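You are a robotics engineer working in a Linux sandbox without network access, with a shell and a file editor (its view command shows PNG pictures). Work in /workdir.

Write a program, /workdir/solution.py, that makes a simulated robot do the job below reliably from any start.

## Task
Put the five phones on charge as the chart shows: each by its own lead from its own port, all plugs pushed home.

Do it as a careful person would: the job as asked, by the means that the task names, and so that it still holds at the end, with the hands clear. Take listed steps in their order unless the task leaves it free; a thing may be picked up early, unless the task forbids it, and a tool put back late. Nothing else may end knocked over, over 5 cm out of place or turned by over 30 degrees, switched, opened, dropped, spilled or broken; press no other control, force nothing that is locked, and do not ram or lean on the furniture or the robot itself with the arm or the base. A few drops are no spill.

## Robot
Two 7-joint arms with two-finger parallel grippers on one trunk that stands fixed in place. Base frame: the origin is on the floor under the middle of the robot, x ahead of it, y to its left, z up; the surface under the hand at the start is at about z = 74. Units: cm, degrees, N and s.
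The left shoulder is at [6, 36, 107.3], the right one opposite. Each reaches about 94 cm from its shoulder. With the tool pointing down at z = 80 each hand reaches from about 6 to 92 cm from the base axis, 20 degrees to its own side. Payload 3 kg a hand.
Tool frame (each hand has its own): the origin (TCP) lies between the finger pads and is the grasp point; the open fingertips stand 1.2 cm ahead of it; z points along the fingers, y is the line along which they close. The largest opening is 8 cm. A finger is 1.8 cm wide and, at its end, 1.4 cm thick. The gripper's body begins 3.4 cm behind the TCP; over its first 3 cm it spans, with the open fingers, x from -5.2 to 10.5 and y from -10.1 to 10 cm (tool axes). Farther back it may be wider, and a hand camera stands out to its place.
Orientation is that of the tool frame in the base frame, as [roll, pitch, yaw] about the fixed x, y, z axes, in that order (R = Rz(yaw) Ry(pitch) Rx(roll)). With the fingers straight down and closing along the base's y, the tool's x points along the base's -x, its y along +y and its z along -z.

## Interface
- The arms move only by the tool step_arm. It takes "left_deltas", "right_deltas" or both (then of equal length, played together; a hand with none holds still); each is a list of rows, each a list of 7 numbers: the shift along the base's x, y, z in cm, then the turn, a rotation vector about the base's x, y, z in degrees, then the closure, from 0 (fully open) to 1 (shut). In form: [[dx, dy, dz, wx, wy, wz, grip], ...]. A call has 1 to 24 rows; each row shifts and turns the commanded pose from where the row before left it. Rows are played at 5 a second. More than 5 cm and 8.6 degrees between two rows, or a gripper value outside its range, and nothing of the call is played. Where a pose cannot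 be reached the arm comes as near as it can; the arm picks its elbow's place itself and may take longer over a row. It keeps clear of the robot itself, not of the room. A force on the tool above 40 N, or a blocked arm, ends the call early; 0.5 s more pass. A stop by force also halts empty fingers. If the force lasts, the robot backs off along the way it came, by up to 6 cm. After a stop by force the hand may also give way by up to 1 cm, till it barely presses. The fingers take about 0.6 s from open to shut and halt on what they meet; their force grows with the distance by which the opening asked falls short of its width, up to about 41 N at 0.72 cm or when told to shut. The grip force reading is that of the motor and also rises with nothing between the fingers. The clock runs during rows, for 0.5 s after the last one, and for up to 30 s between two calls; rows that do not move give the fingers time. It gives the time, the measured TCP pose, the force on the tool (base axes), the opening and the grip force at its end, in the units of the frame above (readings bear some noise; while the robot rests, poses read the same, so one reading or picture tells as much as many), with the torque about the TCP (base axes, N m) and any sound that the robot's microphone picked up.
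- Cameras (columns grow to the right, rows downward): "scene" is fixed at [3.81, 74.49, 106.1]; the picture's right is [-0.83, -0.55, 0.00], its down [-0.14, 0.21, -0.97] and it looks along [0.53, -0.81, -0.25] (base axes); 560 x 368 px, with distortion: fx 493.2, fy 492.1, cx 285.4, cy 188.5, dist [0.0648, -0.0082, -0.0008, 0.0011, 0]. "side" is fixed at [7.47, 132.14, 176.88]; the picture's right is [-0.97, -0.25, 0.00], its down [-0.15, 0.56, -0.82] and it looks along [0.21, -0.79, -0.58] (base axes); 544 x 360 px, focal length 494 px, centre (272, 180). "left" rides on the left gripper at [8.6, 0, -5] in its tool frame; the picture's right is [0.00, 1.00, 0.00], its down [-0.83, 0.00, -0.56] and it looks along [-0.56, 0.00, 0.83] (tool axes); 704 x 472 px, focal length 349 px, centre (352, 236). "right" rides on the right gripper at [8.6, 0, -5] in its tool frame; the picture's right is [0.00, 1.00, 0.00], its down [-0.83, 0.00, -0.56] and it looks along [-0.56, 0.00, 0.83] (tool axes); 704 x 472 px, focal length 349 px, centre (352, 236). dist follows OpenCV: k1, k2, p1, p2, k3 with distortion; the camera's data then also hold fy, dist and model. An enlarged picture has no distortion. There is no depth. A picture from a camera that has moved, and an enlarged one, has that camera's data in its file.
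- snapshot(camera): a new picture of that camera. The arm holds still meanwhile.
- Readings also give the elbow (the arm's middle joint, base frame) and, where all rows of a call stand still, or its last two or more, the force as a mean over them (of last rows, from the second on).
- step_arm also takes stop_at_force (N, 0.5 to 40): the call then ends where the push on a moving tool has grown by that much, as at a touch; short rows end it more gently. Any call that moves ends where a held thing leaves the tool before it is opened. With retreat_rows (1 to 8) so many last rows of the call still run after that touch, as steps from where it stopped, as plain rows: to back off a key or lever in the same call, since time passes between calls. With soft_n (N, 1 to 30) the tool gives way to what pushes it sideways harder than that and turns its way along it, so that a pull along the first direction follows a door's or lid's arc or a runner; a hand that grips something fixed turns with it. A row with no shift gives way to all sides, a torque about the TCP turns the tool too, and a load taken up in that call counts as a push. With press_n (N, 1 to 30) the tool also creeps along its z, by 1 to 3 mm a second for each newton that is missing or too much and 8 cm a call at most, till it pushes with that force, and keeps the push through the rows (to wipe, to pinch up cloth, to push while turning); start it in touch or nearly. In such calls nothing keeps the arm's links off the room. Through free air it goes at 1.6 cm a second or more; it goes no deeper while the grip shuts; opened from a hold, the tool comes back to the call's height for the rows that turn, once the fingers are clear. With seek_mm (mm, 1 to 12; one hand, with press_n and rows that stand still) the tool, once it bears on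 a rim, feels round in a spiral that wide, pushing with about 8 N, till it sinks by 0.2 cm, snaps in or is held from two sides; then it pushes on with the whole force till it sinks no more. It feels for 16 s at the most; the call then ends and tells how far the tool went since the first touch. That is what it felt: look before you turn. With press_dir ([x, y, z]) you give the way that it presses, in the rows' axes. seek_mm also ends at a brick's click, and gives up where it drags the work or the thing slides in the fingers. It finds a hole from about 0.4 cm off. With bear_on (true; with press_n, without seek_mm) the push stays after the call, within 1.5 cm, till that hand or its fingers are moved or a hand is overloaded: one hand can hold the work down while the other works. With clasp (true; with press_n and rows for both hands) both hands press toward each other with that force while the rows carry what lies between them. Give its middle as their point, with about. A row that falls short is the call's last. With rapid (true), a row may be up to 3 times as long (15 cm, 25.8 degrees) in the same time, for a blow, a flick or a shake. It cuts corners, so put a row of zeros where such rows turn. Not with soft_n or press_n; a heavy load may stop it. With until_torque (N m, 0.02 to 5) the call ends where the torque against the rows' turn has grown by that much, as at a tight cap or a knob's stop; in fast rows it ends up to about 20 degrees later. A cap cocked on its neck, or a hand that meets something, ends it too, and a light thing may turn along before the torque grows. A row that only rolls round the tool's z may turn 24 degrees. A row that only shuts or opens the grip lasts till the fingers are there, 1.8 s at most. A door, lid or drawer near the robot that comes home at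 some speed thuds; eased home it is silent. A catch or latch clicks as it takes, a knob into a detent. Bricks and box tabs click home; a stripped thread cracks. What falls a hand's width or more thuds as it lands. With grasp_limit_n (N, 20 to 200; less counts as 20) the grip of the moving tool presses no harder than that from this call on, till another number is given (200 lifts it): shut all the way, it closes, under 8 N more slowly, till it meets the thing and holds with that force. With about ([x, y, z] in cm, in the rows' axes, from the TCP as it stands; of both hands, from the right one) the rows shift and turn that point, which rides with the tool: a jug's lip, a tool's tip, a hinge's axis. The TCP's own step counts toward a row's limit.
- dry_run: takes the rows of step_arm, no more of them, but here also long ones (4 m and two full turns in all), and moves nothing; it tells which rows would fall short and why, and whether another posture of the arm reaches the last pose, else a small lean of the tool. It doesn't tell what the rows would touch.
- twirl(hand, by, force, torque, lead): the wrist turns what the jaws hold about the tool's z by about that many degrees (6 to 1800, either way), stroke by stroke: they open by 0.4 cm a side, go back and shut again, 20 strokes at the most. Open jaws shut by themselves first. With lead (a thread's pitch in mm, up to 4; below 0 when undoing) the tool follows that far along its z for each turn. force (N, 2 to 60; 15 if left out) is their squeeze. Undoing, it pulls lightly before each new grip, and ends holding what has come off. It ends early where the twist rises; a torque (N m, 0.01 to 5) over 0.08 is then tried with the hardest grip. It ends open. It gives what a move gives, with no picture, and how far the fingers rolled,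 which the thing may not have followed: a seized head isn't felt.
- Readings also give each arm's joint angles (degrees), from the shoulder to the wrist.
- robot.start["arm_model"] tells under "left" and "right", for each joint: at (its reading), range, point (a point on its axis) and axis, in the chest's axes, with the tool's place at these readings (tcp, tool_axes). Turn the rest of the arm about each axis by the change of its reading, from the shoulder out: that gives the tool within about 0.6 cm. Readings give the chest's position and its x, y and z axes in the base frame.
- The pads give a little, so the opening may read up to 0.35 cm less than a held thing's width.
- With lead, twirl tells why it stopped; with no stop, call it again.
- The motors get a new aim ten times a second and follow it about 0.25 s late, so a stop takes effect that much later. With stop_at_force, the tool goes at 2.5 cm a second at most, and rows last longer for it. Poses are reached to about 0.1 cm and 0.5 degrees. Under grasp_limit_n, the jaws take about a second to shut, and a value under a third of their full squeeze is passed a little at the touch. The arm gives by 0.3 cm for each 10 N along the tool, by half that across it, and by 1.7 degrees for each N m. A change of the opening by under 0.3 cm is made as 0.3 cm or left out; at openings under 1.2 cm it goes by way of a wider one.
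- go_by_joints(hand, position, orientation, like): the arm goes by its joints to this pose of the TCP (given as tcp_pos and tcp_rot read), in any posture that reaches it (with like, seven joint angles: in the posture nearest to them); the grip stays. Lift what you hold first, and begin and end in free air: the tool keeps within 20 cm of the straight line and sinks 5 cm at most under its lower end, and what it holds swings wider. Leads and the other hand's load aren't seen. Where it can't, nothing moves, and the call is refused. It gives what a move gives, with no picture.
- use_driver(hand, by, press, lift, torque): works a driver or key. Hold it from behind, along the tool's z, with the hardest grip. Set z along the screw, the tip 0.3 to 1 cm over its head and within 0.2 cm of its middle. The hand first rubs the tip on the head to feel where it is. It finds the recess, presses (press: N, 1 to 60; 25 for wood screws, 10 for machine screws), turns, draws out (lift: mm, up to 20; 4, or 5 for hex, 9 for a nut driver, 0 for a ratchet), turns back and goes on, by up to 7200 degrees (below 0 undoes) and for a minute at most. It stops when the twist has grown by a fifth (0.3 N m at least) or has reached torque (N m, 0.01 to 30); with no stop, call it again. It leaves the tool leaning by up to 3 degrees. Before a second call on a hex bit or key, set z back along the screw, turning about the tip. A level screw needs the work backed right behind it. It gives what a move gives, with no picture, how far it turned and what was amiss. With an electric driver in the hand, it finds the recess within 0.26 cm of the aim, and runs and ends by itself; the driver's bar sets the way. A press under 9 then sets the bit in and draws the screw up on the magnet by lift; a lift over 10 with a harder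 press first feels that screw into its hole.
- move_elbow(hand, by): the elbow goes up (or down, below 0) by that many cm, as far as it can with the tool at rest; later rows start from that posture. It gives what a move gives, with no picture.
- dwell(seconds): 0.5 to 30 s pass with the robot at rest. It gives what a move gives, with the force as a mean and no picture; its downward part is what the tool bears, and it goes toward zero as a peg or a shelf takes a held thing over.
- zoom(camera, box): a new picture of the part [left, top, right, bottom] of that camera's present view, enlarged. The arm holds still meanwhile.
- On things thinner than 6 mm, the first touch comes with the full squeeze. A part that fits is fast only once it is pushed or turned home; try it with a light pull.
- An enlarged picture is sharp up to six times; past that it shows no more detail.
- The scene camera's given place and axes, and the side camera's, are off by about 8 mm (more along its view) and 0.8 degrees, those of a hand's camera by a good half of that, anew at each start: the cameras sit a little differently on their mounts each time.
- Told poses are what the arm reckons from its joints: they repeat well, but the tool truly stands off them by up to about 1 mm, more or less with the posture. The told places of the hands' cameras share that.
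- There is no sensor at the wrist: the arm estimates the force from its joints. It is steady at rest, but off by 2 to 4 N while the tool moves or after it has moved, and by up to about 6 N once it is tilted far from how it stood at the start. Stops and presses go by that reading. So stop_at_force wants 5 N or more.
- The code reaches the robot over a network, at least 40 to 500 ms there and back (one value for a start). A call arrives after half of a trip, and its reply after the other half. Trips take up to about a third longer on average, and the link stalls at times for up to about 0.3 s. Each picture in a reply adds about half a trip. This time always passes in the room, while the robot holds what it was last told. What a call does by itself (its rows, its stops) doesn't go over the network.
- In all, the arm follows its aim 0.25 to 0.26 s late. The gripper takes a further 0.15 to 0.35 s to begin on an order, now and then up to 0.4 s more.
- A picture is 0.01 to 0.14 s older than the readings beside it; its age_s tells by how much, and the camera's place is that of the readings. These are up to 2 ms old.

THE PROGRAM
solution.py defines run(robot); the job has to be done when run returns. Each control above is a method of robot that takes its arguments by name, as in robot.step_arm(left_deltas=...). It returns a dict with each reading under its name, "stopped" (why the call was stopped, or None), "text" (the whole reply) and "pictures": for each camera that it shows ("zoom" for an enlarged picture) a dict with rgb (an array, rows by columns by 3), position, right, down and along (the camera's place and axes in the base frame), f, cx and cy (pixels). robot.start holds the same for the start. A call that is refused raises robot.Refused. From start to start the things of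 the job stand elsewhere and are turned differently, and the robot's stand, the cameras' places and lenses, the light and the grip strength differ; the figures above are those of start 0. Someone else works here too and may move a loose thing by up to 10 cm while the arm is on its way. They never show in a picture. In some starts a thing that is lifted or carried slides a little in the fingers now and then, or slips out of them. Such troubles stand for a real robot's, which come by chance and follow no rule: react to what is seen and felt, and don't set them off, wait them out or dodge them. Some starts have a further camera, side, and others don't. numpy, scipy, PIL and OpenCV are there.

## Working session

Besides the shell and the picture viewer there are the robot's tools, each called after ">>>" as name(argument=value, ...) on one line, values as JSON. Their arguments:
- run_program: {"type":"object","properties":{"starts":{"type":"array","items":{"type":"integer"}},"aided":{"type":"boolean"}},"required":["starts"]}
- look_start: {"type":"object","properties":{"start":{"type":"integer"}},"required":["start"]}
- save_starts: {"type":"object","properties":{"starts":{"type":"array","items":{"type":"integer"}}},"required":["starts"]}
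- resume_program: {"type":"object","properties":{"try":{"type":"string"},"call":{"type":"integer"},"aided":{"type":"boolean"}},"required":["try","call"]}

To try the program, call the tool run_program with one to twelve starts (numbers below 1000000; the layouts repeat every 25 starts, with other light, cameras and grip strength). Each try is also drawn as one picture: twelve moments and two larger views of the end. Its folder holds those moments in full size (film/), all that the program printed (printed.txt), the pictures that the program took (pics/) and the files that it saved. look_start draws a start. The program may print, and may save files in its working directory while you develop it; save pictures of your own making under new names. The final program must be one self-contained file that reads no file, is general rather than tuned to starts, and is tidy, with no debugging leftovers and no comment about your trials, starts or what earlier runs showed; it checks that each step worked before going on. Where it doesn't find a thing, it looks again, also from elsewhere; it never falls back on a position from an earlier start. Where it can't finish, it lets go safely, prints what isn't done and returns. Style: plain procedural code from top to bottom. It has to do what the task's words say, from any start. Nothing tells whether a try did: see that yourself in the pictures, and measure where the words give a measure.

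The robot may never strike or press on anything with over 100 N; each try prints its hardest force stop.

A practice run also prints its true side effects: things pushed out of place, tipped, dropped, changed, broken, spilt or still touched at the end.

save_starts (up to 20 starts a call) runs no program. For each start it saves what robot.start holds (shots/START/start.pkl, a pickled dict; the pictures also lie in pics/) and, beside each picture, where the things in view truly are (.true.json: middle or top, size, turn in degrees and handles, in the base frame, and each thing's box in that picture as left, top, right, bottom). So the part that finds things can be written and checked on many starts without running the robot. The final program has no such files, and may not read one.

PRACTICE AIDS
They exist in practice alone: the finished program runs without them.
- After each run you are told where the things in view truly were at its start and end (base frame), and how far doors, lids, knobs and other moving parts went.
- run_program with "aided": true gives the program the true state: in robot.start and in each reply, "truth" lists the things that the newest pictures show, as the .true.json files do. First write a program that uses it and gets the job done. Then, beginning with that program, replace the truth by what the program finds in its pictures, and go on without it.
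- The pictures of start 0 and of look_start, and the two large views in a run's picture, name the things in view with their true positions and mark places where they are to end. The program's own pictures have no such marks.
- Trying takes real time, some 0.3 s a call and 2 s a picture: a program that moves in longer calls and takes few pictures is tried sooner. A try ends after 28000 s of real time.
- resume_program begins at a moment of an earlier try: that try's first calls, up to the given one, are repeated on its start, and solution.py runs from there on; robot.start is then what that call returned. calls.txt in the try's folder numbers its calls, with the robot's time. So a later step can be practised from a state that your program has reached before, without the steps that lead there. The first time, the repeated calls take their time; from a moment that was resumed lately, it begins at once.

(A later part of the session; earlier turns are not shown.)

```bash
cd /workdir; D=runs/023_start2024; cut -c1-170 $D/log.txt | grep -v "fit\|width"; F=$(grep -E "GRIP|LIGHT|PRESSED|SHUT" $D/log.txt | sed 's/^\[\([0-9]*\).*/\1/' | awk -v d=$D '{printf "%s/p%03d_right.pkl ",d,$1}'); python3 pk.py view/a.png 4 0.45 $F
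```

```text
[362 644] overview seated 6 o(-4,12,75,1.8) g(-24,-29,-90,1.4) p(-10,-24,-62,1.4) o(-12,-39,-80,1.4)
[369 657]    lower [-10.44 -23.55   1.3  -63.     0.     0.  ] left 0.01
[371 658] GRIP roll 20.0 w 1.22 24.7 z 0.11 [0.9, 0.9, 2.0]
[375 664] LIGHT roll 20.0 w 1.3 1.9 z 0.31 [0.7, 1.5, 2.1]
[377 667] PRESSED roll 15.0 w 1.3 2.3 z 0.04 [-0.9, 0.4, 11.2]
[380 670] SHUT roll 15.0 w 1.22 24.2 z 0.6 [0.7, 1.5, 1.0]
[390 685]    lower [-10.28 -23.61   1.3  -64.     0.     0.  ] left -0.03
[392 686] GRIP roll 20.0 w 1.22 25.1 z 0.07 [1.7, 1.2, 1.6]
[396 690] LIGHT roll 25.0 w 1.3 2.0 z 0.32 [1.2, 1.8, 1.9]
[398 694] PRESSED roll 15.0 w 1.28 2.0 z 0.02 [-4.6, 0.9, 11.3]
[401 697] SHUT roll 15.0 w 1.22 21.5 z 0.66 [0.7, 0.6, 1.0]
[411 711]    lower [ -9.79 -23.6    1.3  -63.     0.     0.  ] left 0.02
[413 713] GRIP roll 25.0 w 1.22 25.1 z 0.12 [0.2, 1.5, 1.8]
[417 717] LIGHT roll 20.0 w 1.28 3.8 z 0.27 [0.7, 1.9, 1.9]
[419 720] PRESSED roll 5.0 w 1.28 3.8 z 0.03 [-2.2, 0.0, 11.2]
[422 724] SHUT roll 5.0 w 1.22 21.8 z 0.68 [0.7, 1.2, 0.5]
[432 738]    lower [ -9.6 -23.5   1.3 -61.    0.    0. ] left 0.03
[434 739] GRIP roll 20.0 w 1.22 25.2 z 0.14 [1.0, 1.5, 1.6]
[438 744] LIGHT roll 25.0 w 1.33 0.2 z 0.33 [1.3, 1.4, 1.4]
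[440 747] PRESSED roll 25.0 w 1.3 0.0 z 0.02 [-4.2, -1.7, 11.1]
[443 750] SHUT roll 20.0 w 1.22 24.7 z 0.6 [1.8, 1.0, 1.5]
[450 758] overview seated 6 o(-4,12,75,1.8) p(-9,-24,-60,1.4) g(-24,-29,-90,1.4) o(-12,-39,-81,1.4)
```

View /workdir/view/a.png

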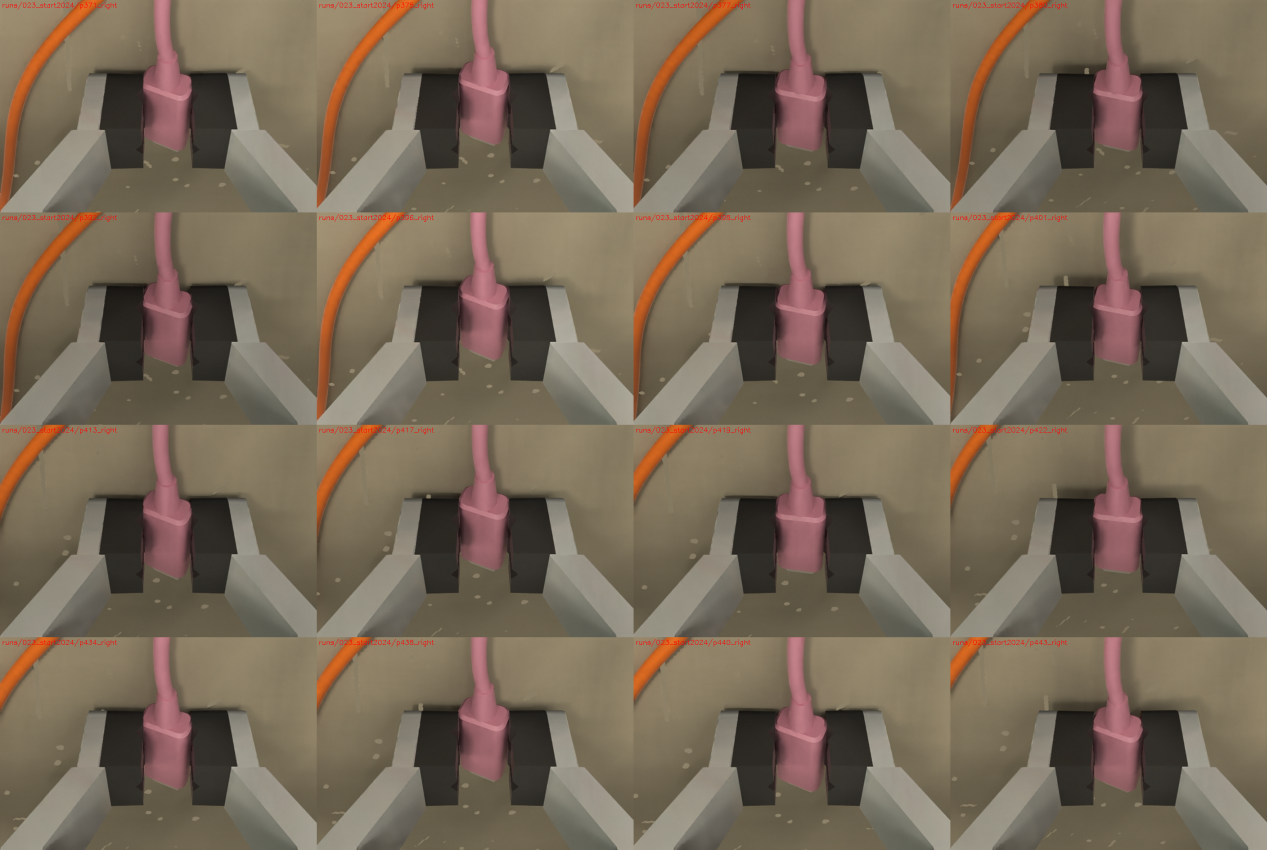

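```bash
cd /workdir; cat > e2.py <<'E'
from ed import sub, subfn
B,E,F,G,D,A='src/b_motion.py','src/e_survey.py','src/f_handle.py','src/g_run.py','src/d_leads.py','src/a_head.py'
subfn(F,'flatten','''
def flatten(job, hand, view, end, hold):
    """Lets go of a plug that lies askew and strokes it sideways under the shut fingertips, which tips it flat."""
    over = raised(hold.pose * [1, 1, 1, 1, 0, 0], TABLE + 4.4)
    sides = [sign * heading(over[3] + 90) for sign in (-1, 1)]
    sides = [side for side in sides if clearance(job, raised(over + np.r_[1.7 * side, 0, 0, 0], TABLE + 1.8), 0) > 0.3]
    if not sides:
        return False
    if end in job.stroked:
        side = min(sides, key=lambda side: side @ job.stroked[end])
    else:
        side = min(sides, key=lambda side: foreign(
            view, end[0], laid_out(over[:3] + 1.8 * side, over[3], np.linspace(-2, 2, 21), np.linspace(-1.3, 1.3, 14))))
    job.stroked[end] = side
    set_opening(job, hand, hold.opening)
    move(job, hand, raised(hand_pose(job, hand), over[2]), over - np.r_[0.5 * side, 0, 0, 0])
    set_opening(job, hand, 0.0)
    shift(job, hand, -2.6 * UP, 0.15, stop_at_force=5)
    shift(job, hand, 2.2 * side, 0.12, press_n=6)
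    withdraw(job, hand)
    return True


def square_up(job, hand, kind, roll):
    """Levels a plug that its cable has twisted: holds it lightly and rolls it against the table."""
    pose = hand_pose(job, hand)
    set_opening(job, hand, PLUGS[kind]["width"] + 0.6)
    move(job, hand, raised(pose, TABLE + TIP + 0.36))
    set_opening(job, hand, PLUGS[kind]["width"] - 0.18)
    aside = 0.35 * np.sign(roll) * heading(pose[3] + 90)
    move(job, hand, raised(pose + np.r_[aside, 0, 0, 0], TABLE + TIP - 0.25), pace=0.1, stop_at_force=18)
    shift(job, hand, 0.25 * UP, 0.5)
    set_opening(job, hand, 0.0)
''')
sub(F,'flatten(job, hand, close, lead, hold)','flatten(job, hand, close, end, hold)')
sub(F,'''    held, pose = fit_held_plug(pic, pic, kind), pic["pose"]
''','''    held = fit_held_plug(pic, pic, kind)
    if abs(held[5]) > 12 and clearance(job, pic["pose"], PLUGS[kind]["width"] + 0.6) > 0.3:
        square_up(job, hand, kind, held[5])
        pic = picture(job, hand, held=True)
        held = fit_held_plug(pic, pic, kind)
    pose = pic["pose"]
''')
sub(F,'abs(held[5] + pose[5]) < 12 and','abs(held[5]) < 17 and')
sub(F,'abs(held[4]) < 13 and abs(held[5]) < 12)','abs(held[4]) < 13 and abs(held[5]) < 17)')
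sub(F,'''    return pose_at(middle - turned(0, -held[4]).apply(held[:3]), 0, -held[4]) + hand_pose(job, hand) - pic["pose"]''',
'''    level = (0, -held[4], -0.8 * held[5] * (abs(held[5]) > 7))
    return pose_at(middle - turned(*level).apply(held[:3]), *level) + hand_pose(job, hand) - pic["pose"]''')
sub(G,'missed=[], pushed_back=0,','missed=[], stroked={}, pushed_back=0,')
sub('dev.py',"job.pushed_back=0;","job.pushed_back=0; job.stroked={};")
sub('dev.py',"hook('flatten'","hook('square_up',before=lambda *a: say('   SQUARE'))\nhook('flatten'")
sub('sumry.py',"        elif x.startswith('push')","        elif x.startswith('SQUARE'): out.append('Q')\n        elif x.startswith('push')")
E
python3 e2.py && python3 build.py dev
```

```text
1420 lines
```

>>> run_program(starts=[2403,2504,2606,2707,2810,2913,3018,3120,1515,2024,2217,2319], aided=true)

```text
start 2403: the program ran to its end; ended at 578 s after 384 calls; force stops 0; side effects: none; picture: runs/024_start2403/film.png
truly, at the start (base frame, cm): blue charging lead middle [42.9, 13.5, 74.3]; blue flat plug middle [42.2, -12.5, 74.4], turned -178.0 degrees; blue oval plug middle [41.9, 39.2, 74.4], turned 11.0 degrees; pink charging lead middle [53.1, 0.3, 74.2]; pink flat plug middle [55.7, 26.4, 74.4], turned -5.0 degrees; pink oval plug middle [50.7, -25.8, 74.4], turned 175.0 degrees; white charging lead middle [39.5, 13.7, 74.2]; white flat plug middle [34.6, -12.2, 74.4], turned 169.0 degrees; white oval plug middle [45.2, 39.3, 74.4], turned -13.0 degrees; orange charging lead middle [50.0, 6.6, 74.2]; orange flat plug middle [51.0, 32.9, 74.4], turned -2.0 degrees; orange oval plug middle [49.1, -19.6, 74.4], turned 178.0 degrees; green charging lead middle [32.4, -3.4, 74.2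]; green flat plug middle [31.2, 22.9, 74.4], turned 3.0 degrees; green oval plug middle [33.8, -29.5, 74.4], turned -177.0 degrees; purple cased phone middle [63.8, -18.3, 77.2], turned -90.0 degrees
truly, at the end (base frame, cm): blue charging lead middle [46.9, 14.7, 75.2]; blue flat plug middle [55.3, 14.7, 77.2], turned -90.0 degrees; blue oval plug middle [55.2, 24.9, 77.2], turned -90.0 degrees; pink charging lead middle [42.5, 0.8, 75.2]; pink flat plug middle [55.3, 11.1, 77.2], turned -90.0 degrees; pink oval plug middle [55.2, -9.9, 77.2], turned -90.0 degrees; white charging lead middle [43.2, 19.1, 75.3]; white flat plug middle [55.3, 7.5, 77.2], turned -90.0 degrees; white oval plug middle [55.2, 33.3, 77.2], turned -90.0 degrees; orange charging lead middle [46.8, -6.8, 75.7]; orange flat plug middle [55.3, 3.9, 77.2], turned -90.0 degrees; orange oval plug middle [55.2, -26.7, 77.2], turned -90.0 degrees; green charging lead middle [45.1, -3.1, 75.8]; green flat plug middle [55.3, 0.3, 77.2], turned -90.0 degrees; green oval plug middle [55.2, -18.3, 77.2], turned -90.0 degrees; purple cased phone middle [63.8, -18.3, 77.2], turned -90.0 degrees
seated 10 turns 16 t 577.5 real 1688

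start 2504: the program ran to its end; ended at 473 s after 278 calls; force stops 0; side effects: none; picture: runs/024_start2504/film.png
truly, at the start (base frame, cm): blue charging lead middle [51.9, 8.5, 74.2]; blue flat plug middle [50.0, -17.7, 74.6], turned 178.0 degrees; blue oval plug middle [54.3, 34.6, 74.4], turned -5.0 degrees; pink charging lead middle [55.3, -13.2, 74.2]; pink flat plug middle [51.6, 12.8, 74.5], turned 5.0 degrees; pink oval plug middle [59.2, -39.0, 74.4], turned -172.0 degrees; white charging lead middle [47.5, -9.3, 74.2]; white flat plug middle [53.5, -34.8, 74.4], turned -167.0 degrees; white oval plug middle [41.6, 16.3, 74.4], turned 13.0 degrees; orange charging lead middle [55.1, 0.5, 74.3]; orange flat plug middle [61.0, 25.9, 74.4], turned -12.0 degrees; orange oval plug middle [50.3, -24.9, 74.5], turned 174.0 degrees; green charging lead middle [38.4, -3.2, 74.2]; green flat plug middle [39.7, 23.1, 74.4], turned -3.0 degrees; green oval plug middle [37.3, -29.4, 74.4], turned 177.0 degrees; red cased phone middle [68.8, 28.3, 77.2], turned -90.0 degrees
truly, at the end (base frame, cm): blue charging lead middle [47.6, 12.5, 75.2]; blue flat plug middle [60.3, 9.7, 77.2], turned -88.0 degrees; blue oval plug middle [60.2, 20.0, 77.2], turned -90.0 degrees; pink charging lead middle [48.3, -7.9, 75.2]; pink flat plug middle [60.3, 6.1, 77.2], turned -90.0 degrees; pink oval plug middle [60.2, -14.9, 77.2], turned -90.0 degrees; white charging lead middle [49.1, 12.0, 75.5]; white flat plug middle [60.3, 2.5, 77.2], turned -90.0 degrees; white oval plug middle [60.2, 28.3, 77.2], turned -90.0 degrees; orange charging lead middle [50.4, -12.7, 75.2]; orange flat plug middle [60.2, -1.0, 77.2], turned -93.0 degrees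; orange oval plug middle [60.2, -31.6, 77.2], turned -91.0 degrees; green charging lead middle [50.7, -7.4, 75.8]; green flat plug middle [60.3, -4.7, 77.2], turned -90.0 degrees; green oval plug middle [60.2, -23.2, 77.2], turned -90.0 degrees; purple cased phone middle [68.8, -23.3, 77.2], turned -90.0 degrees
seated 10 turns 11 t 471.8 real 1273

start 2606: the program ran to its end; ended at 401 s after 266 calls; force stops 0; side effects: none; picture: runs/024_start2606/film.png
truly, at the start (base frame, cm): blue charging lead middle [42.7, 2.9, 74.3]; blue flat plug middle [45.9, -22.8, 74.5], turned 178.0 degrees; blue oval plug middle [40.0, 28.8, 74.4], turned 6.0 degrees; pink charging lead middle [47.1, -7.0, 74.2]; pink flat plug middle [50.8, 19.0, 74.4], turned -7.0 degrees; pink oval plug middle [43.7, -32.9, 74.4], turned 174.0 degrees; white charging lead middle [45.3, 10.0, 74.3]; white flat plug middle [50.4, -15.6, 74.4], turned -176.0 degrees; white oval plug middle [39.8, 35.6, 74.4], turned 12.0 degrees; orange charging lead middle [44.7, -0.4, 74.3]; orange flat plug middle [51.1, 25.1, 74.4], turned -14.0 degrees; orange oval plug middle [38.4, -25.8, 74.5], turned 168.0 degrees; green charging lead middle [38.2, -17.7, 74.2]; green flat plug middle [31.5, 7.7, 74.4], turned 15.0 degrees; green oval plug middle [45.1, -43.0, 74.4], turned -165.0 degrees; purple cased phone middle [63.8, -23.3, 77.2], turned -90.0 degrees
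truly, at the end (base frame, cm): blue charging lead middle [44.1, 9.1, 75.6]; blue flat plug middle [55.3, 9.7, 77.2], turned -90.0 degrees; blue oval plug middle [55.2, 19.9, 77.2], turned -90.0 degrees; pink charging lead middle [44.0, -4.5, 75.1]; pink flat plug middle [55.3, 6.1, 77.2], turned -90.0 degrees; pink oval plug middle [55.2, -14.9, 77.2], turned -90.0 degrees; white charging lead middle [44.3, 12.1, 75.3]; white flat plug middle [55.3, 2.5, 77.2], turned -90.0 degrees; white oval plug middle [55.2, 28.3, 77.2], turned -90.0 degrees; orange charging lead middle [45.3, -12.8, 75.7]; orange flat plug middle [55.3, -1.1, 77.2], turned -90.0 degrees; orange oval plug middle [55.2, -31.7, 77.2], turned -90.0 degrees; green charging lead middle [43.2, -11.1, 75.4]; green flat plug middle [55.3, -4.7, 77.2], turned -90.0 degrees; green oval plug middle [55.2, -23.2, 77.2], turned -90.0 degrees; purple cased phone middle [63.8, -23.3, 77.2], turned -90.0 degrees
seated 10 turns 10 t 400.5 real 1184

start 2707: the program ran to its end; ended at 602 s after 332 calls; force stops 0; side effects: none; picture: runs/024_start2707/film.png
truly, at the start (base frame, cm): blue charging lead middle [57.8, -7.9, 74.2]; blue flat plug middle [59.2, -34.2, 74.4], turned -177.0 degrees; blue oval plug middle [56.4, 18.2, 74.4], turned 3.0 degrees; pink charging lead middle [55.2, -15.8, 74.3]; pink flat plug middle [58.2, 10.3, 74.5], turned -11.0 degrees; pink oval plug middle [53.7, -41.9, 74.4], turned 177.0 degrees; white charging lead middle [46.3, 0.3, 74.2]; white flat plug middle [43.4, -25.8, 74.4], turned 174.0 degrees; white oval plug middle [49.4, 26.4, 74.4], turned -7.0 degrees; orange charging lead middle [47.1, -7.1, 74.2]; orange flat plug middle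 [46.3, 19.1, 74.4], turned 2.0 degrees; orange oval plug middle [48.0, -33.3, 74.4], turned -178.0 degrees; green charging lead middle [47.7, -7.8, 74.2]; green flat plug middle [52.0, 18.1, 74.4], turned -9.0 degrees; green oval plug middle [43.7, -33.7, 74.4], turned 171.0 degrees; red cased phone middle [73.8, 18.3, 77.2], turned -90.0 degrees
truly, at the end (base frame, cm): blue charging lead middle [55.0, -0.5, 75.5]; blue flat plug middle [65.3, -0.3, 77.2], turned -90.0 degrees; blue oval plug middle [65.2, 9.9, 77.2], turned -90.0 degrees; pink charging lead middle [52.5, -15.5, 75.1]; pink flat plug middle [65.3, -3.9, 77.2], turned -90.0 degrees; pink oval plug middle [65.2, -24.9, 77.2], turned -90.0 degrees; white charging lead middle [53.9, 2.6, 75.4]; white flat plug middle [65.3, -7.5, 77.2], turned -90.0 degrees; white oval plug middle [65.2, 18.2, 77.2], turned -90.0 degrees; orange charging lead middle [54.9, -23.0, 75.9]; orange flat plug middle [65.3, -11.1, 77.2], turned -90.0 degrees; orange oval plug middle [65.2, -41.7, 77.2], turned -90.0 degrees; green charging lead middle [54.0, -22.2, 75.5]; green flat plug middle [65.3, -14.7, 77.2], turned -90.0 degrees; green oval plug middle [65.2, -33.3, 77.2], turned -90.0 degrees; purple cased phone middle [73.8, -33.3, 77.2], turned -90.0 degrees
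seated 10 turns 14 t 601.2 real 1506

start 2810: the program ran to its end; ended at 1117 s after 648 calls; force stops 2, the hardest at 40 N; side effects: none; picture: runs/024_start2810/film.png
truly, at the start (base frame, cm): blue charging lead middle [50.6, 4.7, 74.2]; blue flat plug middle [54.9, -21.1, 74.4], turned -175.0 degrees; blue oval plug middle [46.4, 30.5, 74.4], turned 9.0 degrees; pink charging lead middle [59.8, 3.5, 74.2]; pink flat plug middle [57.6, 29.7, 74.4], turned 5.0 degrees; pink oval plug middle [62.2, -22.6, 74.4], turned -175.0 degrees; white charging lead middle [52.6, 12.9, 74.2]; white flat plug middle [56.5, -12.9, 74.4], turned -177.0 degrees; white oval plug middle [49.1, 38.9, 74.4], turned 9.0 degrees; orange charging lead middle [52.9, -6.1, 74.4]; orange flat plug middle [56.0, 19.8, 74.4], turned -9.0 degrees; orange oval plug middle [50.1, -31.9, 74.4], turned 175.0 degrees; green charging lead middle [36.5, -10.2, 74.2]; green flat plug middle [37.2, 16.1, 74.4], turned -1.0 degrees; green oval plug middle [36.0, -36.4, 74.4], turned 179.0 degrees; purple cased phone middle [68.8, -23.3, 77.2], turned -90.0 degrees
truly, at the end (base frame, cm): blue charging lead middle [49.1, 8.7, 75.6]; blue flat plug middle [60.3, 9.7, 77.2], turned -90.0 degrees; blue oval plug middle [60.2, 19.9, 77.2], turned -90.0 degrees; pink charging lead middle [49.3, -1.2, 75.2]; pink flat plug middle [60.3, 6.1, 77.2], turned -90.0 degrees; pink oval plug middle [60.2, -14.9, 77.2], turned -90.0 degrees; white charging lead middle [48.2, 14.9, 75.2]; white flat plug middle [60.3, 2.5, 77.2], turned -90.0 degrees; white oval plug middle [60.2, 28.3, 77.2], turned -90.0 degrees; orange charging lead middle [50.6, -12.5, 75.8]; orange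 flat plug middle [60.3, -1.1, 77.2], turned -90.0 degrees; orange oval plug middle [60.2, -31.7, 77.2], turned -90.0 degrees; green charging lead middle [48.7, -11.6, 75.3]; green flat plug middle [60.3, -4.7, 77.2], turned -90.0 degrees; green oval plug middle [60.2, -23.3, 77.2], turned -90.0 degrees; teal cased phone middle [68.8, 19.9, 77.2], turned -90.0 degrees
seated 10 turns 33 t 1116.6 real 2780

start 2913: the program ran to its end; ended at 35 s after 30 calls; force stops 0; side effects: none; picture: runs/024_start2913/film.png
truly, at the start (base frame, cm): blue charging lead middle [55.7, 6.4, 74.3]; blue flat plug middle [60.3, -19.2, 74.6], turned -165.0 degrees; blue oval plug middle [52.0, 32.0, 74.4], turned 10.0 degrees; pink charging lead middle [59.9, -0.3, 74.2]; pink flat plug middle [57.1, 25.8, 74.4], turned 1.0 degrees; pink oval plug middle [62.2, -26.3, 74.4], turned -174.0 degrees; white charging lead middle [57.0, -7.2, 74.3]; white flat plug middle [54.5, -33.1, 74.4], turned 174.0 degrees; white oval plug middle [60.1, 18.8, 74.4], turned 0.0 degrees; orange charging lead middle [45.3, 3.9, 74.2]; orange flat plug middle [42.0, 30.0, 74.4], turned 7.0 degrees; orange oval plug middle [48.6, -22.1, 74.4], turned -173.0 degrees; green charging lead middle [43.2, -13.4, 74.2]; green flat plug middle [39.6, 12.5, 74.4], turned 19.0 degrees; green oval plug middle [44.4, -39.6, 74.4], turned -178.0 degrees; grey cased phone middle [73.8, -31.7, 77.2], turned -90.0 degrees
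truly, at the end (base frame, cm): blue charging lead middle [55.7, 6.4, 74.3]; blue flat plug middle [60.3, -19.2, 74.6], turned -165.0 degrees; blue oval plug middle [52.0, 32.0, 74.4], turned 10.0 degrees; pink charging lead middle [59.9, -0.3, 74.2]; pink flat plug middle [57.1, 25.8, 74.4], turned 1.0 degrees; pink oval plug middle [62.2, -26.3, 74.4], turned -174.0 degrees; white charging lead middle [57.0, -7.2, 74.3]; white flat plug middle [54.5, -33.1, 74.4], turned 174.0 degrees; white oval plug middle [60.1, 18.8, 74.4], turned 0.0 degrees; orange charging lead middle [45.3, 3.9, 74.2]; orange flat plug middle [42.0, 30.0, 74.4], turned 7.0 degrees; orange oval plug middle [48.6, -22.1, 74.4], turned -173.0 degrees; green charging lead middle [43.2, -13.4, 74.2]; green flat plug middle [39.6, 12.5, 74.4], turned 19.0 degrees; green oval plug middle [44.4, -39.6, 74.4], turned -178.0 degrees; teal cased phone middle [73.8, 19.9, 77.2], turned -90.0 degrees
Not done: no phone is on charge, because I could not find the charger's ports or the chart.
seated 0 turns 0 t 34.2 real 62

start 3018: the program ran to its end; ended at 1987 s after 1189 calls; force stops 4, the hardest at 40 N; side effects: none; picture: runs/024_start3018/film.png
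truly, at the start (base frame, cm): blue charging lead middle [62.8, 6.1, 74.3]; blue flat plug middle [68.5, -19.5, 74.4], turned -169.0 degrees; blue oval plug middle [57.9, 31.8, 74.4], turned 7.0 degrees; pink charging lead middle [63.1, -2.2, 74.4]; pink flat plug middle [67.0, 23.7, 74.7], turned -9.0 degrees; pink oval plug middle [59.7, -28.1, 74.4], turned 172.0 degrees; white charging lead middle [60.3, 9.6, 74.3]; white flat plug middle [57.2, -16.2, 74.4], turned 172.0 degrees; white oval plug middle [63.0, 35.5, 74.4], turned 3.0 degrees; orange charging lead middle [66.1, 7.0, 74.2]; orange flat plug middle [67.6, 33.0, 74.4], turned -3.0 degrees; orange oval plug middle [64.9, -18.9, 74.4], turned -176.0 degrees; green charging lead middle [51.0, -12.4, 74.2]; green flat plug middle [47.2, 13.6, 74.4], turned 9.0 degrees; green oval plug middle [55.0, -38.3, 74.4], turned -171.0 degrees; red cased phone middle [78.8, 28.3, 77.2], turned -90.0 degrees
truly, at the end (base frame, cm): blue charging lead middle [62.0, 6.0, 75.3]; blue flat plug middle [70.0, 9.4, 77.1], turned -79.0 degrees; blue oval plug middle [70.1, 19.6, 77.2], turned -77.0 degrees; pink charging lead middle [60.8, -10.5, 75.5]; pink flat plug middle [62.3, 4.3, 74.7], turned -74.0 degrees; pink oval plug middle [53.3, -17.8, 74.7], turned 83.0 degrees; white charging lead middle [53.6, 12.5, 74.8]; white flat plug middle [59.1, 0.5, 75.1], turned -98.0 degrees; white oval plug middle [70.1, 27.7, 77.2], turned -72.0 degrees; orange charging lead middle [55.4, -16.7, 76.2]; orange flat plug middle [70.3, -1.1, 77.2], turned -89.0 degrees; orange oval plug middle [57.8, -30.5, 74.7], turned 100.0 degrees; green charging lead middle [58.9, -10.3, 75.1]; green flat plug middle [70.3, -4.6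, 77.2], turned -92.0 degrees; green oval plug middle [70.2, -23.2, 77.2], turned -90.0 degrees; purple cased phone middle [78.8, -23.3, 77.2], turned -90.0 degrees
Not done: the flat plug of the pink lead is not in its socket.
Not done: the oval plug of the pink lead is not in its socket.
Not done: the flat plug of the white lead is not in its socket.
Not done: the oval plug of the orange lead is not in its socket.
seated 6 turns 64 t 1986.5 real 6654

start 3120: the program ran to its end; ended at 830 s after 501 calls; force stops 0; side effects: none; picture: runs/024_start3120/film.png
truly, at the start (base frame, cm): blue charging lead middle [50.8, 1.7, 74.3]; blue flat plug middle [46.8, -24.2, 74.5], turned 171.0 degrees; blue oval plug middle [54.6, 27.6, 74.4], turned -9.0 degrees; pink charging lead middle [59.4, -8.2, 74.2]; pink flat plug middle [57.4, 18.0, 74.4], turned 4.0 degrees; pink oval plug middle [61.5, -34.3, 74.4], turned -176.0 degrees; white charging lead middle [51.4, 2.1, 74.3]; white flat plug middle [54.3, -23.7, 74.4], turned 179.0 degrees; white oval plug middle [47.3, 27.4, 74.4], turned -3.0 degrees; orange charging lead middle [47.4, -15.6, 74.2]; orange flat plug middle [44.6, 10.6, 74.4], turned 6.0 degrees; orange oval plug middle [50.2, -41.6, 74.4], turned -174.0 degrees; green charging lead middle [37.3, -13.4, 74.2]; green flat plug middle [35.4, 12.9, 74.4], turned 4.0 degrees; green oval plug middle [39.3, -39.5, 74.4], turned -176.0 degrees; teal cased phone middle [68.8, 19.9, 77.2], turned -90.0 degrees
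truly, at the end (base frame, cm): blue charging lead middle [49.6, 8.9, 75.3]; blue flat plug middle [60.3, 9.8, 77.2], turned -90.0 degrees; blue oval plug middle [40.6, 25.5, 74.7], turned -153.0 degrees; pink charging lead middle [49.8, -1.0, 75.3]; pink flat plug middle [60.3, 6.1, 77.2], turned -90.0 degrees; pink oval plug middle [60.2, -14.8, 77.2], turned -90.0 degrees; white charging lead middle [50.7, 11.5, 75.4]; white flat plug middle [60.3, 2.5, 77.2], turned -90.0 degrees; white oval plug middle [60.2, 28.3, 77.2], turned -90.0 degrees; orange charging lead middle [49.2, -14.7, 75.2]; orange flat plug middle [60.3, -1.1, 77.2], turned -90.0 degrees; orange oval plug middle [60.2, -31.7, 77.2], turned -90.0 degrees; green charging lead middle [47.6, -12.4, 75.4]; green flat plug middle [60.2, -4.6, 77.2], turned -93.0 degrees; green oval plug middle [60.2, -23.2, 77.2], turned -90.0 degrees; teal cased phone middle [68.8, 19.9, 77.2], turned -90.0 degrees
Not done: the oval plug of the blue lead is not in its socket.
seated 9 turns 23 t 830.0 real 2170

start 1515: the program ran to its end; ended at 1083 s after 690 calls; force stops 2, the hardest at 40 N; side effects: none; picture: runs/024_start1515/film.png
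truly, at the start (base frame, cm): blue charging lead middle [50.5, -19.7, 74.2]; blue flat plug middle [51.9, -46.0, 74.4], turned -177.0 degrees; blue oval plug middle [49.1, 6.4, 74.4], turned 3.0 degrees; pink charging lead middle [40.8, -3.3, 74.2]; pink flat plug middle [39.4, 23.0, 74.4], turned 3.0 degrees; pink oval plug middle [43.6, -29.2, 74.4], turned -167.0 degrees; white charging lead middle [41.9, -16.3, 74.3]; white flat plug middle [40.7, -42.5, 74.4], turned -175.0 degrees; white oval plug middle [43.9, 9.8, 74.4], turned -4.0 degrees; orange charging lead middle [47.5, -5.1, 74.2]; orange flat plug middle [46.4, 21.1, 74.4], turned 3.0 degrees; orange oval plug middle [48.8, -31.3, 74.4], turned -177.0 degrees; green charging lead middle [32.4, -25.4, 74.2]; green flat plug middle [29.0, 0.6, 74.4], turned 8.0 degrees; green oval plug middle [36.0, -51.4, 74.4], turned -172.0 degrees; teal cased phone middle [58.8, 9.9, 77.2], turned -90.0 degrees
truly, at the end (base frame, cm): blue charging lead middle [38.7, -0.5, 75.6]; blue flat plug middle [50.3, -0.3, 77.2], turned -90.0 degrees; blue oval plug middle [50.2, 9.9, 77.2], turned -90.0 degrees; pink charging lead middle [38.1, -11.8, 75.2]; pink flat plug middle [50.3, -3.9, 77.2], turned -90.0 degrees; pink oval plug middle [50.2, -24.9, 77.2], turned -90.0 degrees; white charging lead middle [39.5, 1.6, 75.3]; white flat plug middle [50.3, -7.5, 77.2], turned -90.0 degrees; white oval plug middle [50.2, 18.3, 77.2], turned -90.0 degrees; orange charging lead middle [33.4, -19.1, 74.8]; orange flat plug middle [50.3, -11.1, 77.2], turned -90.0 degrees; orange oval plug middle [36.1, -39.5, 74.4], turned -144.0 degrees; green charging lead middle [32.8, -19.5, 74.8]; green flat plug middle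 [50.3, -14.7, 77.2], turned -90.0 degrees; green oval plug middle [34.2, -39.0, 74.4], turned -146.0 degrees; teal cased phone middle [58.8, 9.9, 77.2], turned -90.0 degrees
Not done: the oval plug of the orange lead is not in its socket.
Not done: the oval plug of the green lead is not in its socket.
seated 8 turns 36 t 1082.5 real 2559

start 2024: the program ran to its end; ended at 554 s after 350 calls; force stops 2, the hardest at 40 N; side effects: none; picture: runs/024_start2024/film.png
truly, at the start (base frame, cm): blue charging lead middle [43.9, 10.4, 74.3]; blue flat plug middle [46.6, -15.6, 74.4], turned -172.0 degrees; blue oval plug middle [41.8, 36.3, 74.4], turned 4.0 degrees; pink charging lead middle [43.9, 5.8, 74.3]; pink flat plug middle [46.1, 31.6, 74.4], turned 4.0 degrees; pink oval plug middle [42.9, -20.0, 74.5], turned -170.0 degrees; white charging lead middle [28.2, 7.5, 74.3]; white flat plug middle [31.7, -18.3, 74.4], turned -168.0 degrees; white oval plug middle [26.3, 33.6, 74.4], turned 8.0 degrees; orange charging lead middle [43.3, -10.5, 74.2]; orange flat plug middle [47.2, 15.4, 74.4], turned -1.0 degrees; orange oval plug middle [39.6, -36.4, 74.4], turned 170.0 degrees; green charging lead middle [31.7, 1.8, 74.2]; green flat plug middle [35.8, 27.2, 74.4], turned -8.0 degrees; green oval plug middle [28.2, -23.1, 74.4], turned -168.0 degrees; teal cased phone middle [58.8, 24.9, 77.2], turned -90.0 degrees
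truly, at the end (base frame, cm): blue charging lead middle [39.2, 14.2, 75.6]; blue flat plug middle [50.3, 14.7, 77.2], turned -90.0 degrees; blue oval plug middle [50.2, 25.0, 77.2], turned -90.0 degrees; pink charging lead middle [38.5, 2.4, 75.2]; pink flat plug middle [50.3, 11.1, 77.2], turned -90.0 degrees; pink oval plug middle [50.2, -9.9, 77.2], turned -90.0 degrees; white charging lead middle [37.9, 20.0, 75.4]; white flat plug middle [50.3, 7.5, 77.2], turned -90.0 degrees; white oval plug middle [50.2, 33.3, 77.2], turned -90.0 degrees; orange charging lead middle [39.1, -11.6, 75.1]; orange flat plug middle [50.3, 3.9, 77.2], turned -90.0 degrees; orange oval plug middle [50.2, -26.7, 77.2], turned -90.0 degrees; green charging lead middle [38.3, -5.5, 75.5]; green flat plug middle [50.3, 0.3, 77.2], turned -90.0 degrees; green oval plug middle [50.2, -18.3, 77.2], turned -90.0 degrees; purple cased phone middle [58.8, -18.3, 77.2], turned -90.0 degrees
seated 10 turns 15 t 553.4 real 1607

start 2217: the program ran to its end; ended at 643 s after 390 calls; force stops 0; side effects: none; picture: runs/024_start2217/film.png
truly, at the start (base frame, cm): blue charging lead middle [47.5, 5.3, 74.2]; blue flat plug middle [50.6, -20.8, 74.4], turned -173.0 degrees; blue oval plug middle [44.4, 31.3, 74.4], turned 7.0 degrees; pink charging lead middle [40.3, 2.6, 74.2]; pink flat plug middle [36.9, 28.0, 74.4], turned 1.0 degrees; pink oval plug middle [43.5, -22.6, 74.4], turned 170.0 degrees; white charging lead middle [35.5, -12.8, 74.3]; white flat plug middle [40.3, -38.6, 74.4], turned -171.0 degrees; white oval plug middle [31.0, 12.9, 74.4], turned 8.0 degrees; orange charging lead middle [40.6, -0.6, 74.3]; orange flat plug middle [43.1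, 25.5, 74.4], turned -2.0 degrees; orange oval plug middle [37.1, -26.4, 74.5], turned 172.0 degrees; green charging lead middle [33.0, -4.1, 74.2]; green flat plug middle [33.7, 22.1, 74.4], turned 1.0 degrees; green oval plug middle [32.1, -30.1, 74.4], turned 178.0 degrees; purple cased phone middle [58.8, -28.3, 77.2], turned -90.0 degrees
truly, at the end (base frame, cm): blue charging lead middle [39.2, 4.8, 75.4]; blue flat plug middle [50.3, 4.7, 77.2], turned -90.0 degrees; blue oval plug middle [50.2, 14.9, 77.2], turned -90.0 degrees; pink charging lead middle [37.9, -7.8, 75.2]; pink flat plug middle [50.3, 1.1, 77.2], turned -90.0 degrees; pink oval plug middle [50.2, -19.9, 77.2], turned -90.0 degrees; white charging lead middle [39.8, 6.0, 75.8]; white flat plug middle [50.3, -2.5, 77.2], turned -90.0 degrees; white oval plug middle [50.2, 23.3, 77.2], turned -90.0 degrees; orange charging lead middle [40.2, -18.2, 75.5]; orange flat plug middle [50.3, -6.1, 77.2], turned -90.0 degrees; orange oval plug middle [50.2, -36.6, 77.2], turned -90.0 degrees; green charging lead middle [39.0, -14.3, 75.4]; green flat plug middle [50.3, -9.7, 77.2], turned -90.0 degrees; green oval plug middle [50.2, -28.3, 77.2], turned -90.0 degrees; teal cased phone middle [58.8, 14.9, 77.2], turned -90.0 degrees
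seated 10 turns 17 t 641.8 real 1832

start 2319: the program ran to its end; ended at 500 s after 301 calls; force stops 0; side effects: none; picture: runs/024_start2319/film.png
truly, at the start (base frame, cm): blue charging lead middle [38.5, -15.1, 74.2]; blue flat plug middle [38.1, -41.4, 74.4], turned -179.0 degrees; blue oval plug middle [40.0, 11.0, 74.4], turned -6.0 degrees; pink charging lead middle [45.3, -7.5, 74.4]; pink flat plug middle [48.5, 18.5, 74.4], turned -7.0 degrees; pink oval plug middle [44.2, -33.4, 74.6], turned -175.0 degrees; white charging lead middle [36.3, 2.8, 74.2]; white flat plug middle [31.0, -22.9, 74.4], turned 171.0 degrees; white oval plug middle [41.9, 28.4, 74.4], turned -12.0 degrees; orange charging lead middle [44.2, -24.6, 74.3]; orange flat plug middle [48.0, 1.1, 74.5], turned -15.0 degrees; orange oval plug middle [41.5, -50.5, 74.4], turned 174.0 degrees; green charging lead middle [29.5, -18.1, 74.2]; green flat plug middle [28.8, 8.2, 74.4], turned 2.0 degrees; green oval plug middle [30.4, -44.2, 74.4], turned -178.0 degrees; teal cased phone middle [58.8, 9.9, 77.2], turned -90.0 degrees
truly, at the end (base frame, cm): blue charging lead middle [39.5, -1.2, 75.5]; blue flat plug middle [50.3, -0.3, 77.2], turned -90.0 degrees; blue oval plug middle [50.2, 9.9, 77.2], turned -90.0 degrees; pink charging lead middle [38.8, -11.9, 75.2]; pink flat plug middle [50.3, -3.9, 77.2], turned -90.0 degrees; pink oval plug middle [50.2, -24.9, 77.2], turned -90.0 degrees; white charging lead middle [38.2, 4.3, 75.3]; white flat plug middle [50.3, -7.5, 77.2], turned -90.0 degrees; white oval plug middle [50.2, 18.3, 77.1], turned -90.0 degrees; orange charging lead middle [39.1, -25.1, 75.2]; orange flat plug middle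 [50.3, -11.1, 77.2], turned -90.0 degrees; orange oval plug middle [50.2, -41.7, 77.2], turned -90.0 degrees; green charging lead middle [39.7, -18.7, 75.5]; green flat plug middle [50.3, -14.7, 77.2], turned -90.0 degrees; green oval plug middle [50.2, -33.3, 77.2], turned -90.0 degrees; purple cased phone middle [58.9, -33.3, 77.2], turned -90.0 degrees
seated 10 turns 12 t 499.6 real 1422
```

```bash
cd /workdir; python3 sumry.py 'runs/024_*' | cut -c1-1100; cat runs/024_start2913/log.txt | cut -c1-250
```

```text
024_start1515 seated 8 t 1082 grip 32.8  DbF@28:hook! bFl@41:hL DbF@59:hk_ DbF@72:p_ gFr@88:h+ oFl@112:h+ oOr@135:hL pFl@153:h+ bFr@177:h+ wFr@200:h+ wOl@223:h+ bOl@246:h+ pOr@270:h+ DgO@293:p~ DgO@311:p~ DgO@330:p~ DgO@348:p~ DgO@365:p_ DgO@381:p_ DgO@397:p~ DoO@415:p_ DoO@431:p_ DoO@449:p_ DoO@466:p~ DoO@484:p~ DoO@502:p_ DgO@519:p~ DoO@536:p~ DgO@554:p~ DoO@571:p_! DgO@587:p~ DoO@604:p_ DgO@620:p~ DoO@639:p~ DgO@657:p_ DoO@673:p~
024_start2024 seated 10 t 553 grip 24.8  DoF@28:hook! gFl@41:h+ oFl@65: DoF@78:p~ oFl@92:!F oFl@117:h+ pFl@141:h+ bFl@164:h+ wFr@187:h+ bOl@211:h+ wOr@235:RhL wOl@255:h+ pOr@279:h+ gOl@302:h+ oOr@326:h+
024_start2217 seated 10 t 642 grip 38.9  DbF@28:hk_ bFr@41:hL gFl@59:h+ DoF@83:p_ oFl@99:h+ pFl@122:h+ bFr@146:h+ wFr@169:h+ bOl@193:h+ wOl@216:h+ pOr@240:hAL pOr@263:h+ gOl@287:hL DgO@306:p_ gOr@323:h+ oOl@347:hL oOr@366:h+
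024_start2319 seated 10 t 500 grip 29.1  DoF@30:hk_ gFr@44:h+ oFr@68:h+ pFl@92:h+ bFr@115:h+ wFl@139:h-# bOl@164:h+ wOl@187:h-# pOr@212:h+ DgO@235:p_ gOr@253:h+ oOr@277:h+
024_start2403 seated 10 t 578 grip 25.2  DpF@28:hk_ pFl@41:hL oOr@59:hL gFr@77:h-=-# oFl@110:h+ pFl@133:h+ bFl@157: DbF@170:p_ bFl@187:h+ wFl@214:h+ bOl@238:h+ wOl@262:h+ DpO@286:p_ pOr@303:hh+ oOr@337:h+ gOr@360:h+
024_start2504 seated 10 t 472 grip 43.3  DoF@28:hk_ gFl@42:h+ oFl@66:h+ pFr@89:h+ bFr@113:h+ wFr@137:h+ bOl@160:h+ wOl@183:h+ pOr@207:h+ oOr@230:h+ gOr@254:h+
024_start2606 seated 10 t 400 grip 40.3  gFr@28:h+ oFl@52:h+ pFl@75:h-# bFr@99:h+ wFr@122:h+ bOl@145:h-# wOl@170:h+ pOr@194:h+ gOr@218:h+ oOr@242:h+
024_start2707 seated 10 t 601 grip 36.1  gFr@28:h+ oFl@52:h--# pFl@84:h+ bFr@107:h+ wFr@130: DwF@143:p~ wFr@157: DwF@170:p_ wFr@188:h+ bOl@212:h+ wOl@236:h+ pOr@260:h+ gOr@284:h+ oOr@308:h+
024_start2810 seated 10 t 1117 grip 42.9  pFl@28:hL DpO@46:hk_ oFl@59:hL oFl@77:hL oFl@95:hL oFl@113:hL oFl@131:hL! wFr@149:hL DpO@167:hk~ DpO@179:hk~ DpO@191:hk~ DpO@203:hk~ gFl@217:h+ oFl@241:h-# pFl@265:h+ DbF@288:p~ DbF@305:p~ DbF@322:p_ DbF@340:p~ DbF@358:p~ DbF@376:p~ DbF@394:p~ DwF@412:p_ DwF@430:p_ wFl@447:h+ bFr@471:h+ bOl@495:h+ DwO@519:p_! DwO@535:p_ wOl@553:h+ pOr@577:h+ gOr@600:h+ oOr@624:h+
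024_start2913 seated - t 34 grip  
024_start3018 seated 6 t 1986 grip 28.0  oFl@28:hL DbF@46:p_t DoO@63:hk_ gFl@77:h+ oFl@101:h-# pFl@126:h+ bFl@149:h+ oOr@173:QhL wFr@198:h+ bOl@222:h+ wOl@246:h+ pOr@269:h+ gOr@293:h+ DoO@317:p_<pop> oFr@334:Qh---AL<pop, pop> DoF@392:p~ DoF@406:p~ DpF@423:none DpF@427:none DpF@431:none DpF@435:none DwO@439:<pop>hk_ wOl@452:hL pOr@470: DpO@479:p_ DpO@496:p_ pOr@513: DoF@522:p_ oFr@539:h+ DpF@563:p_ pFr@580:F pFr@599:F pFr@620: DpF@632:p_! pFr@649:Qh-=-=AL pFl@698:QnF wOl@728:h<pop>+ DwF@752:p_ DwF@768:p_ DwF@784:p_ DwF@801:p_ DwF@818:p_ wFl@836: DwF@845:p_! wFl@861: DwF@870:pinch! wFl@887: DwF@900:p_ pOl@917: DpO@924:p_ DoO@941:p_ DoO@958:p_ DoO@975:p_ DoO@992:p_ pOr@1009:!F oOr@1028: pOr@1041:F DoO@1060:p_ DpO@1077:p_ oOr@1094:F pOr@1113:F oOr@1132:F pOr@1151:F oOr@1170:F
024_start3120 seated 9 t 830 grip 30.8  pFl@28:hL DpO@46:hk_ gFl@59:h+ oFl@83:h+ pFl@107:h+ bFr@131:h-# wFr@156:h+ bOl@179:F bOl@197:F bOl@215:F DbO@233:p_ bOl@250:F bOl@269:F DbO@288:p_ wOl@305:hh+ bOl@333:F bOl@352:F pOr@371:h+ gOr@394:h-# oOr@419:h+ DbO@443:p_ bOr@460:F bOl@482:F
[30 34] survey the charger's ports or the chart {'left': array([-0.09, -0.47, -0.21, -0.01]), 'right': array([ 0.39,  0.34,  0.61, -0.  ])} None
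[30 34]   front 66.3981286663211 -1.5438557367874761 37.600000000000556
```

```bash
cd /workdir; D=runs/024_start2913; ls $D/*.pkl | tr '\n' ' '; python3 pk.py view/a.png 2 0.8 $(ls $D/p*.pkl | tail -4); cut -c1-170 runs/024_start1515/log.txt | sed -n '/^\[293 /,/^\[431 /p'
```

```text
runs/024_start2913/p003_left.pkl runs/024_start2913/p004_right.pkl runs/024_start2913/p013_left.pkl runs/024_start2913/p014_right.pkl runs/024_start2913/p017_left.pkl runs/024_start2913/p018_right.pkl runs/024_start2913/p022_left.pkl runs/024_start2913/p024_left.pkl runs/024_start2913/p026_left.pkl runs/024_start2913/p028_left.pkl runs/024_start2913/p030_left.pkl [293 464] overview seated 8 o(-13,-33,-66,1.4) g(-17,-33,-75,1.2)
[293 464] DRAG green oval [-16.96 -32.73   0.6 ]
[293 464]    rough ('left', 'pinch', array([-18.82, -25.21, -74.27]), 7.8)
[297 472]    hold ('left', 'pinch', array([-18.97, -25.02, -74.02]), 8.0)
[301 478]    lower [-18.97 -25.02   1.05 -74.02   0.     0.  ] left 0.55
[303 480]    width 0.16
[303 480]    place [-13.35 -16.5    0.6 ]
[311 496] overview seated 8 o(-14,-33,-62,1.4) g(-17,-33,-75,1.2)
[311 496] DRAG green oval [-16.96 -32.73   0.6 ]
[311 496]    rough ('left', 'pinch', array([-19.47, -23.34, -68.  ]), 9.7)
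[315 504]    hold ('left', 'pinch', array([-19.83, -22.73, -66.2 ]), 10.4)
[319 509]    lower [-19.83 -22.73   1.05 -66.2    0.     0.  ] left 0.56
[321 511]    width 0.14
[321 511]    place [-13.35 -17.     0.6 ]
[330 529] overview seated 8 g(-17,-33,-75,1.4) o(-14,-33,-61,1.4)
[330 529] DRAG green oval [-16.99 -32.64   0.6 ]
[330 529]    rough ('left', 'pinch', array([-18.82, -25.28, -74.92]), 7.6)
[334 536]    hold ('left', 'pinch', array([-18.92, -25.34, -74.85]), 7.6)
[338 541]    lower [-18.92 -25.34   1.05 -74.85   0.     0.  ] left 0.54
[340 542]    width 0.27
[340 542]    place [-13.35 -16.5    0.6 ]
[348 559] overview seated 8 g(-17,-33,-75,1.2) o(-14,-32,-59,1.4)
[348 559] DRAG green oval [-16.96 -32.63   0.6 ]
[348 559]    rough ('left', 'pinch', array([-21.38, -18.68, -74.48]), 14.6)
[352 565]    hold ('left', 'pinch', array([-21.36, -19.22, -72.32]), 14.1)
[356 570]    lower [-21.36 -19.22   1.05 -72.32   0.     0.  ] left 0.55
[358 572]    width 0.11
[358 572]    place [-14.85 -36.5    0.6 ]
[365 583] overview seated 8 g(-17,-33,-75,1.4) o(-14,-32,-61,1.4)
[365 583] DRAG green oval [-17.06 -32.76   0.6 ]
[365 583]    rough ('left', 'pinch', array([-20.56, -21.29, -66.05]), 12.0)
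[369 591]    hold ('left', 'pinch', array([-20.65, -21.21, -66.45]), 12.1)
[373 596]    lower [-20.65 -21.21   1.05 -66.45   0.     0.  ] left 0.21
[375 598]    width 0.57
[381 605] overview seated 8 g(-17,-33,-71,1.4) o(-14,-32,-59,1.4)
[381 605] DRAG green oval [-16.99 -32.73   0.6 ]
[381 605]    rough ('left', 'pinch', array([-19.1 , -25.4 , -74.23]), 7.6)
[385 612]    hold ('left', 'pinch', array([-20.74, -21.43, -66.52]), 11.9)
[389 617]    lower [-20.74 -21.43   1.05 -66.52   0.     0.  ] left 0.19
[391 620]    width 0.57
[397 627] overview seated 8 g(-17,-33,-70,1.4) o(-14,-32,-59,1.4)
[397 627] DRAG green oval [-17.05 -32.72   0.6 ]
[397 627]    rough ('left', 'pinch', array([-19.41, -25.26, -73.48]), 7.8)
[401 634]    hold ('left', 'pinch', array([-19.5 , -25.38, -73.76]), 7.8)
[405 639]    lower [-19.5  -25.38   1.05 -73.76   0.     0.  ] left 0.52
[407 641]    width 0.16
[407 641]    place [-13.35 -17.     0.6 ]
[415 657] overview seated 8 o(-14,-32,-54,1.4) g(-17,-33,-70,1.4)
[415 657] DRAG orange oval [-14.34 -32.23   0.6 ]
[415 657]    rough ('left', 'pinch', array([-19.9 , -23.04, -64.14]), 10.7)
[419 664]    hold ('left', 'pinch', array([-19.91, -23.23, -64.79]), 10.6)
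[423 668]    lower [-19.91 -23.23   1.05 -64.79   0.     0.  ] left 0.21
[425 671]    width 0.57
[431 678] overview seated 8 g(-17,-33,-74,1.4) o(-14,-32,-57,1.4)
```

View /workdir/view/a.png

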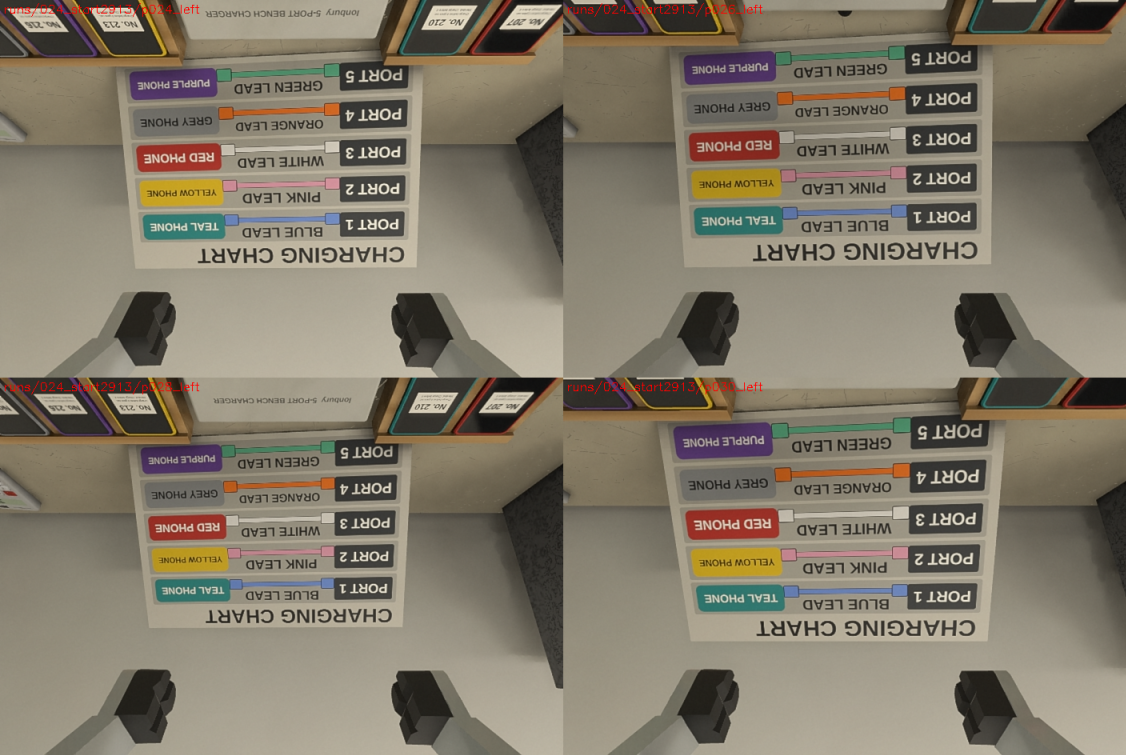

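```bash
cd /workdir; cat > an9.py <<'E'
import glob,pickle,numpy as np,sys,time
exec(''.join(open(f).read() for f in sorted(glob.glob('src/*.py'))))
np.set_printoptions(precision=2,suppress=True)
ims=[]
for n in (24,26,28,30):
    pic=pickle.load(open(f'runs/024_start2913/p{n:03d}_left.pkl','rb'))
    tone=tones(pic['rgb'],pic['table']); b=port_boxes(tone); print(n,pic['table'],b and len(b),read_chart(pic))
    light = cv2.GaussianBlur(tone[..., 0], (0, 0), 0.8)
    paper = cv2.morphologyEx(light, cv2.MORPH_CLOSE, np.ones((45, 45), np.uint8))
    dark = (light < paper - 0.6) & (np.hypot(tone[..., 1], tone[..., 2]) < 0.45)
    ims.append(np.dstack([dark*255]*3).astype(np.uint8))
from mont import mont
cv2.imwrite('view/a.png',mont(ims,2,0.7))
E
python3 an9.py
```

```text
24 [158.39 146.2  120.56] None None
26 [158.39 146.2  120.56] None None
28 [158.39 146.2  120.56] None None
30 [158.39 146.2  120.56] None None
```

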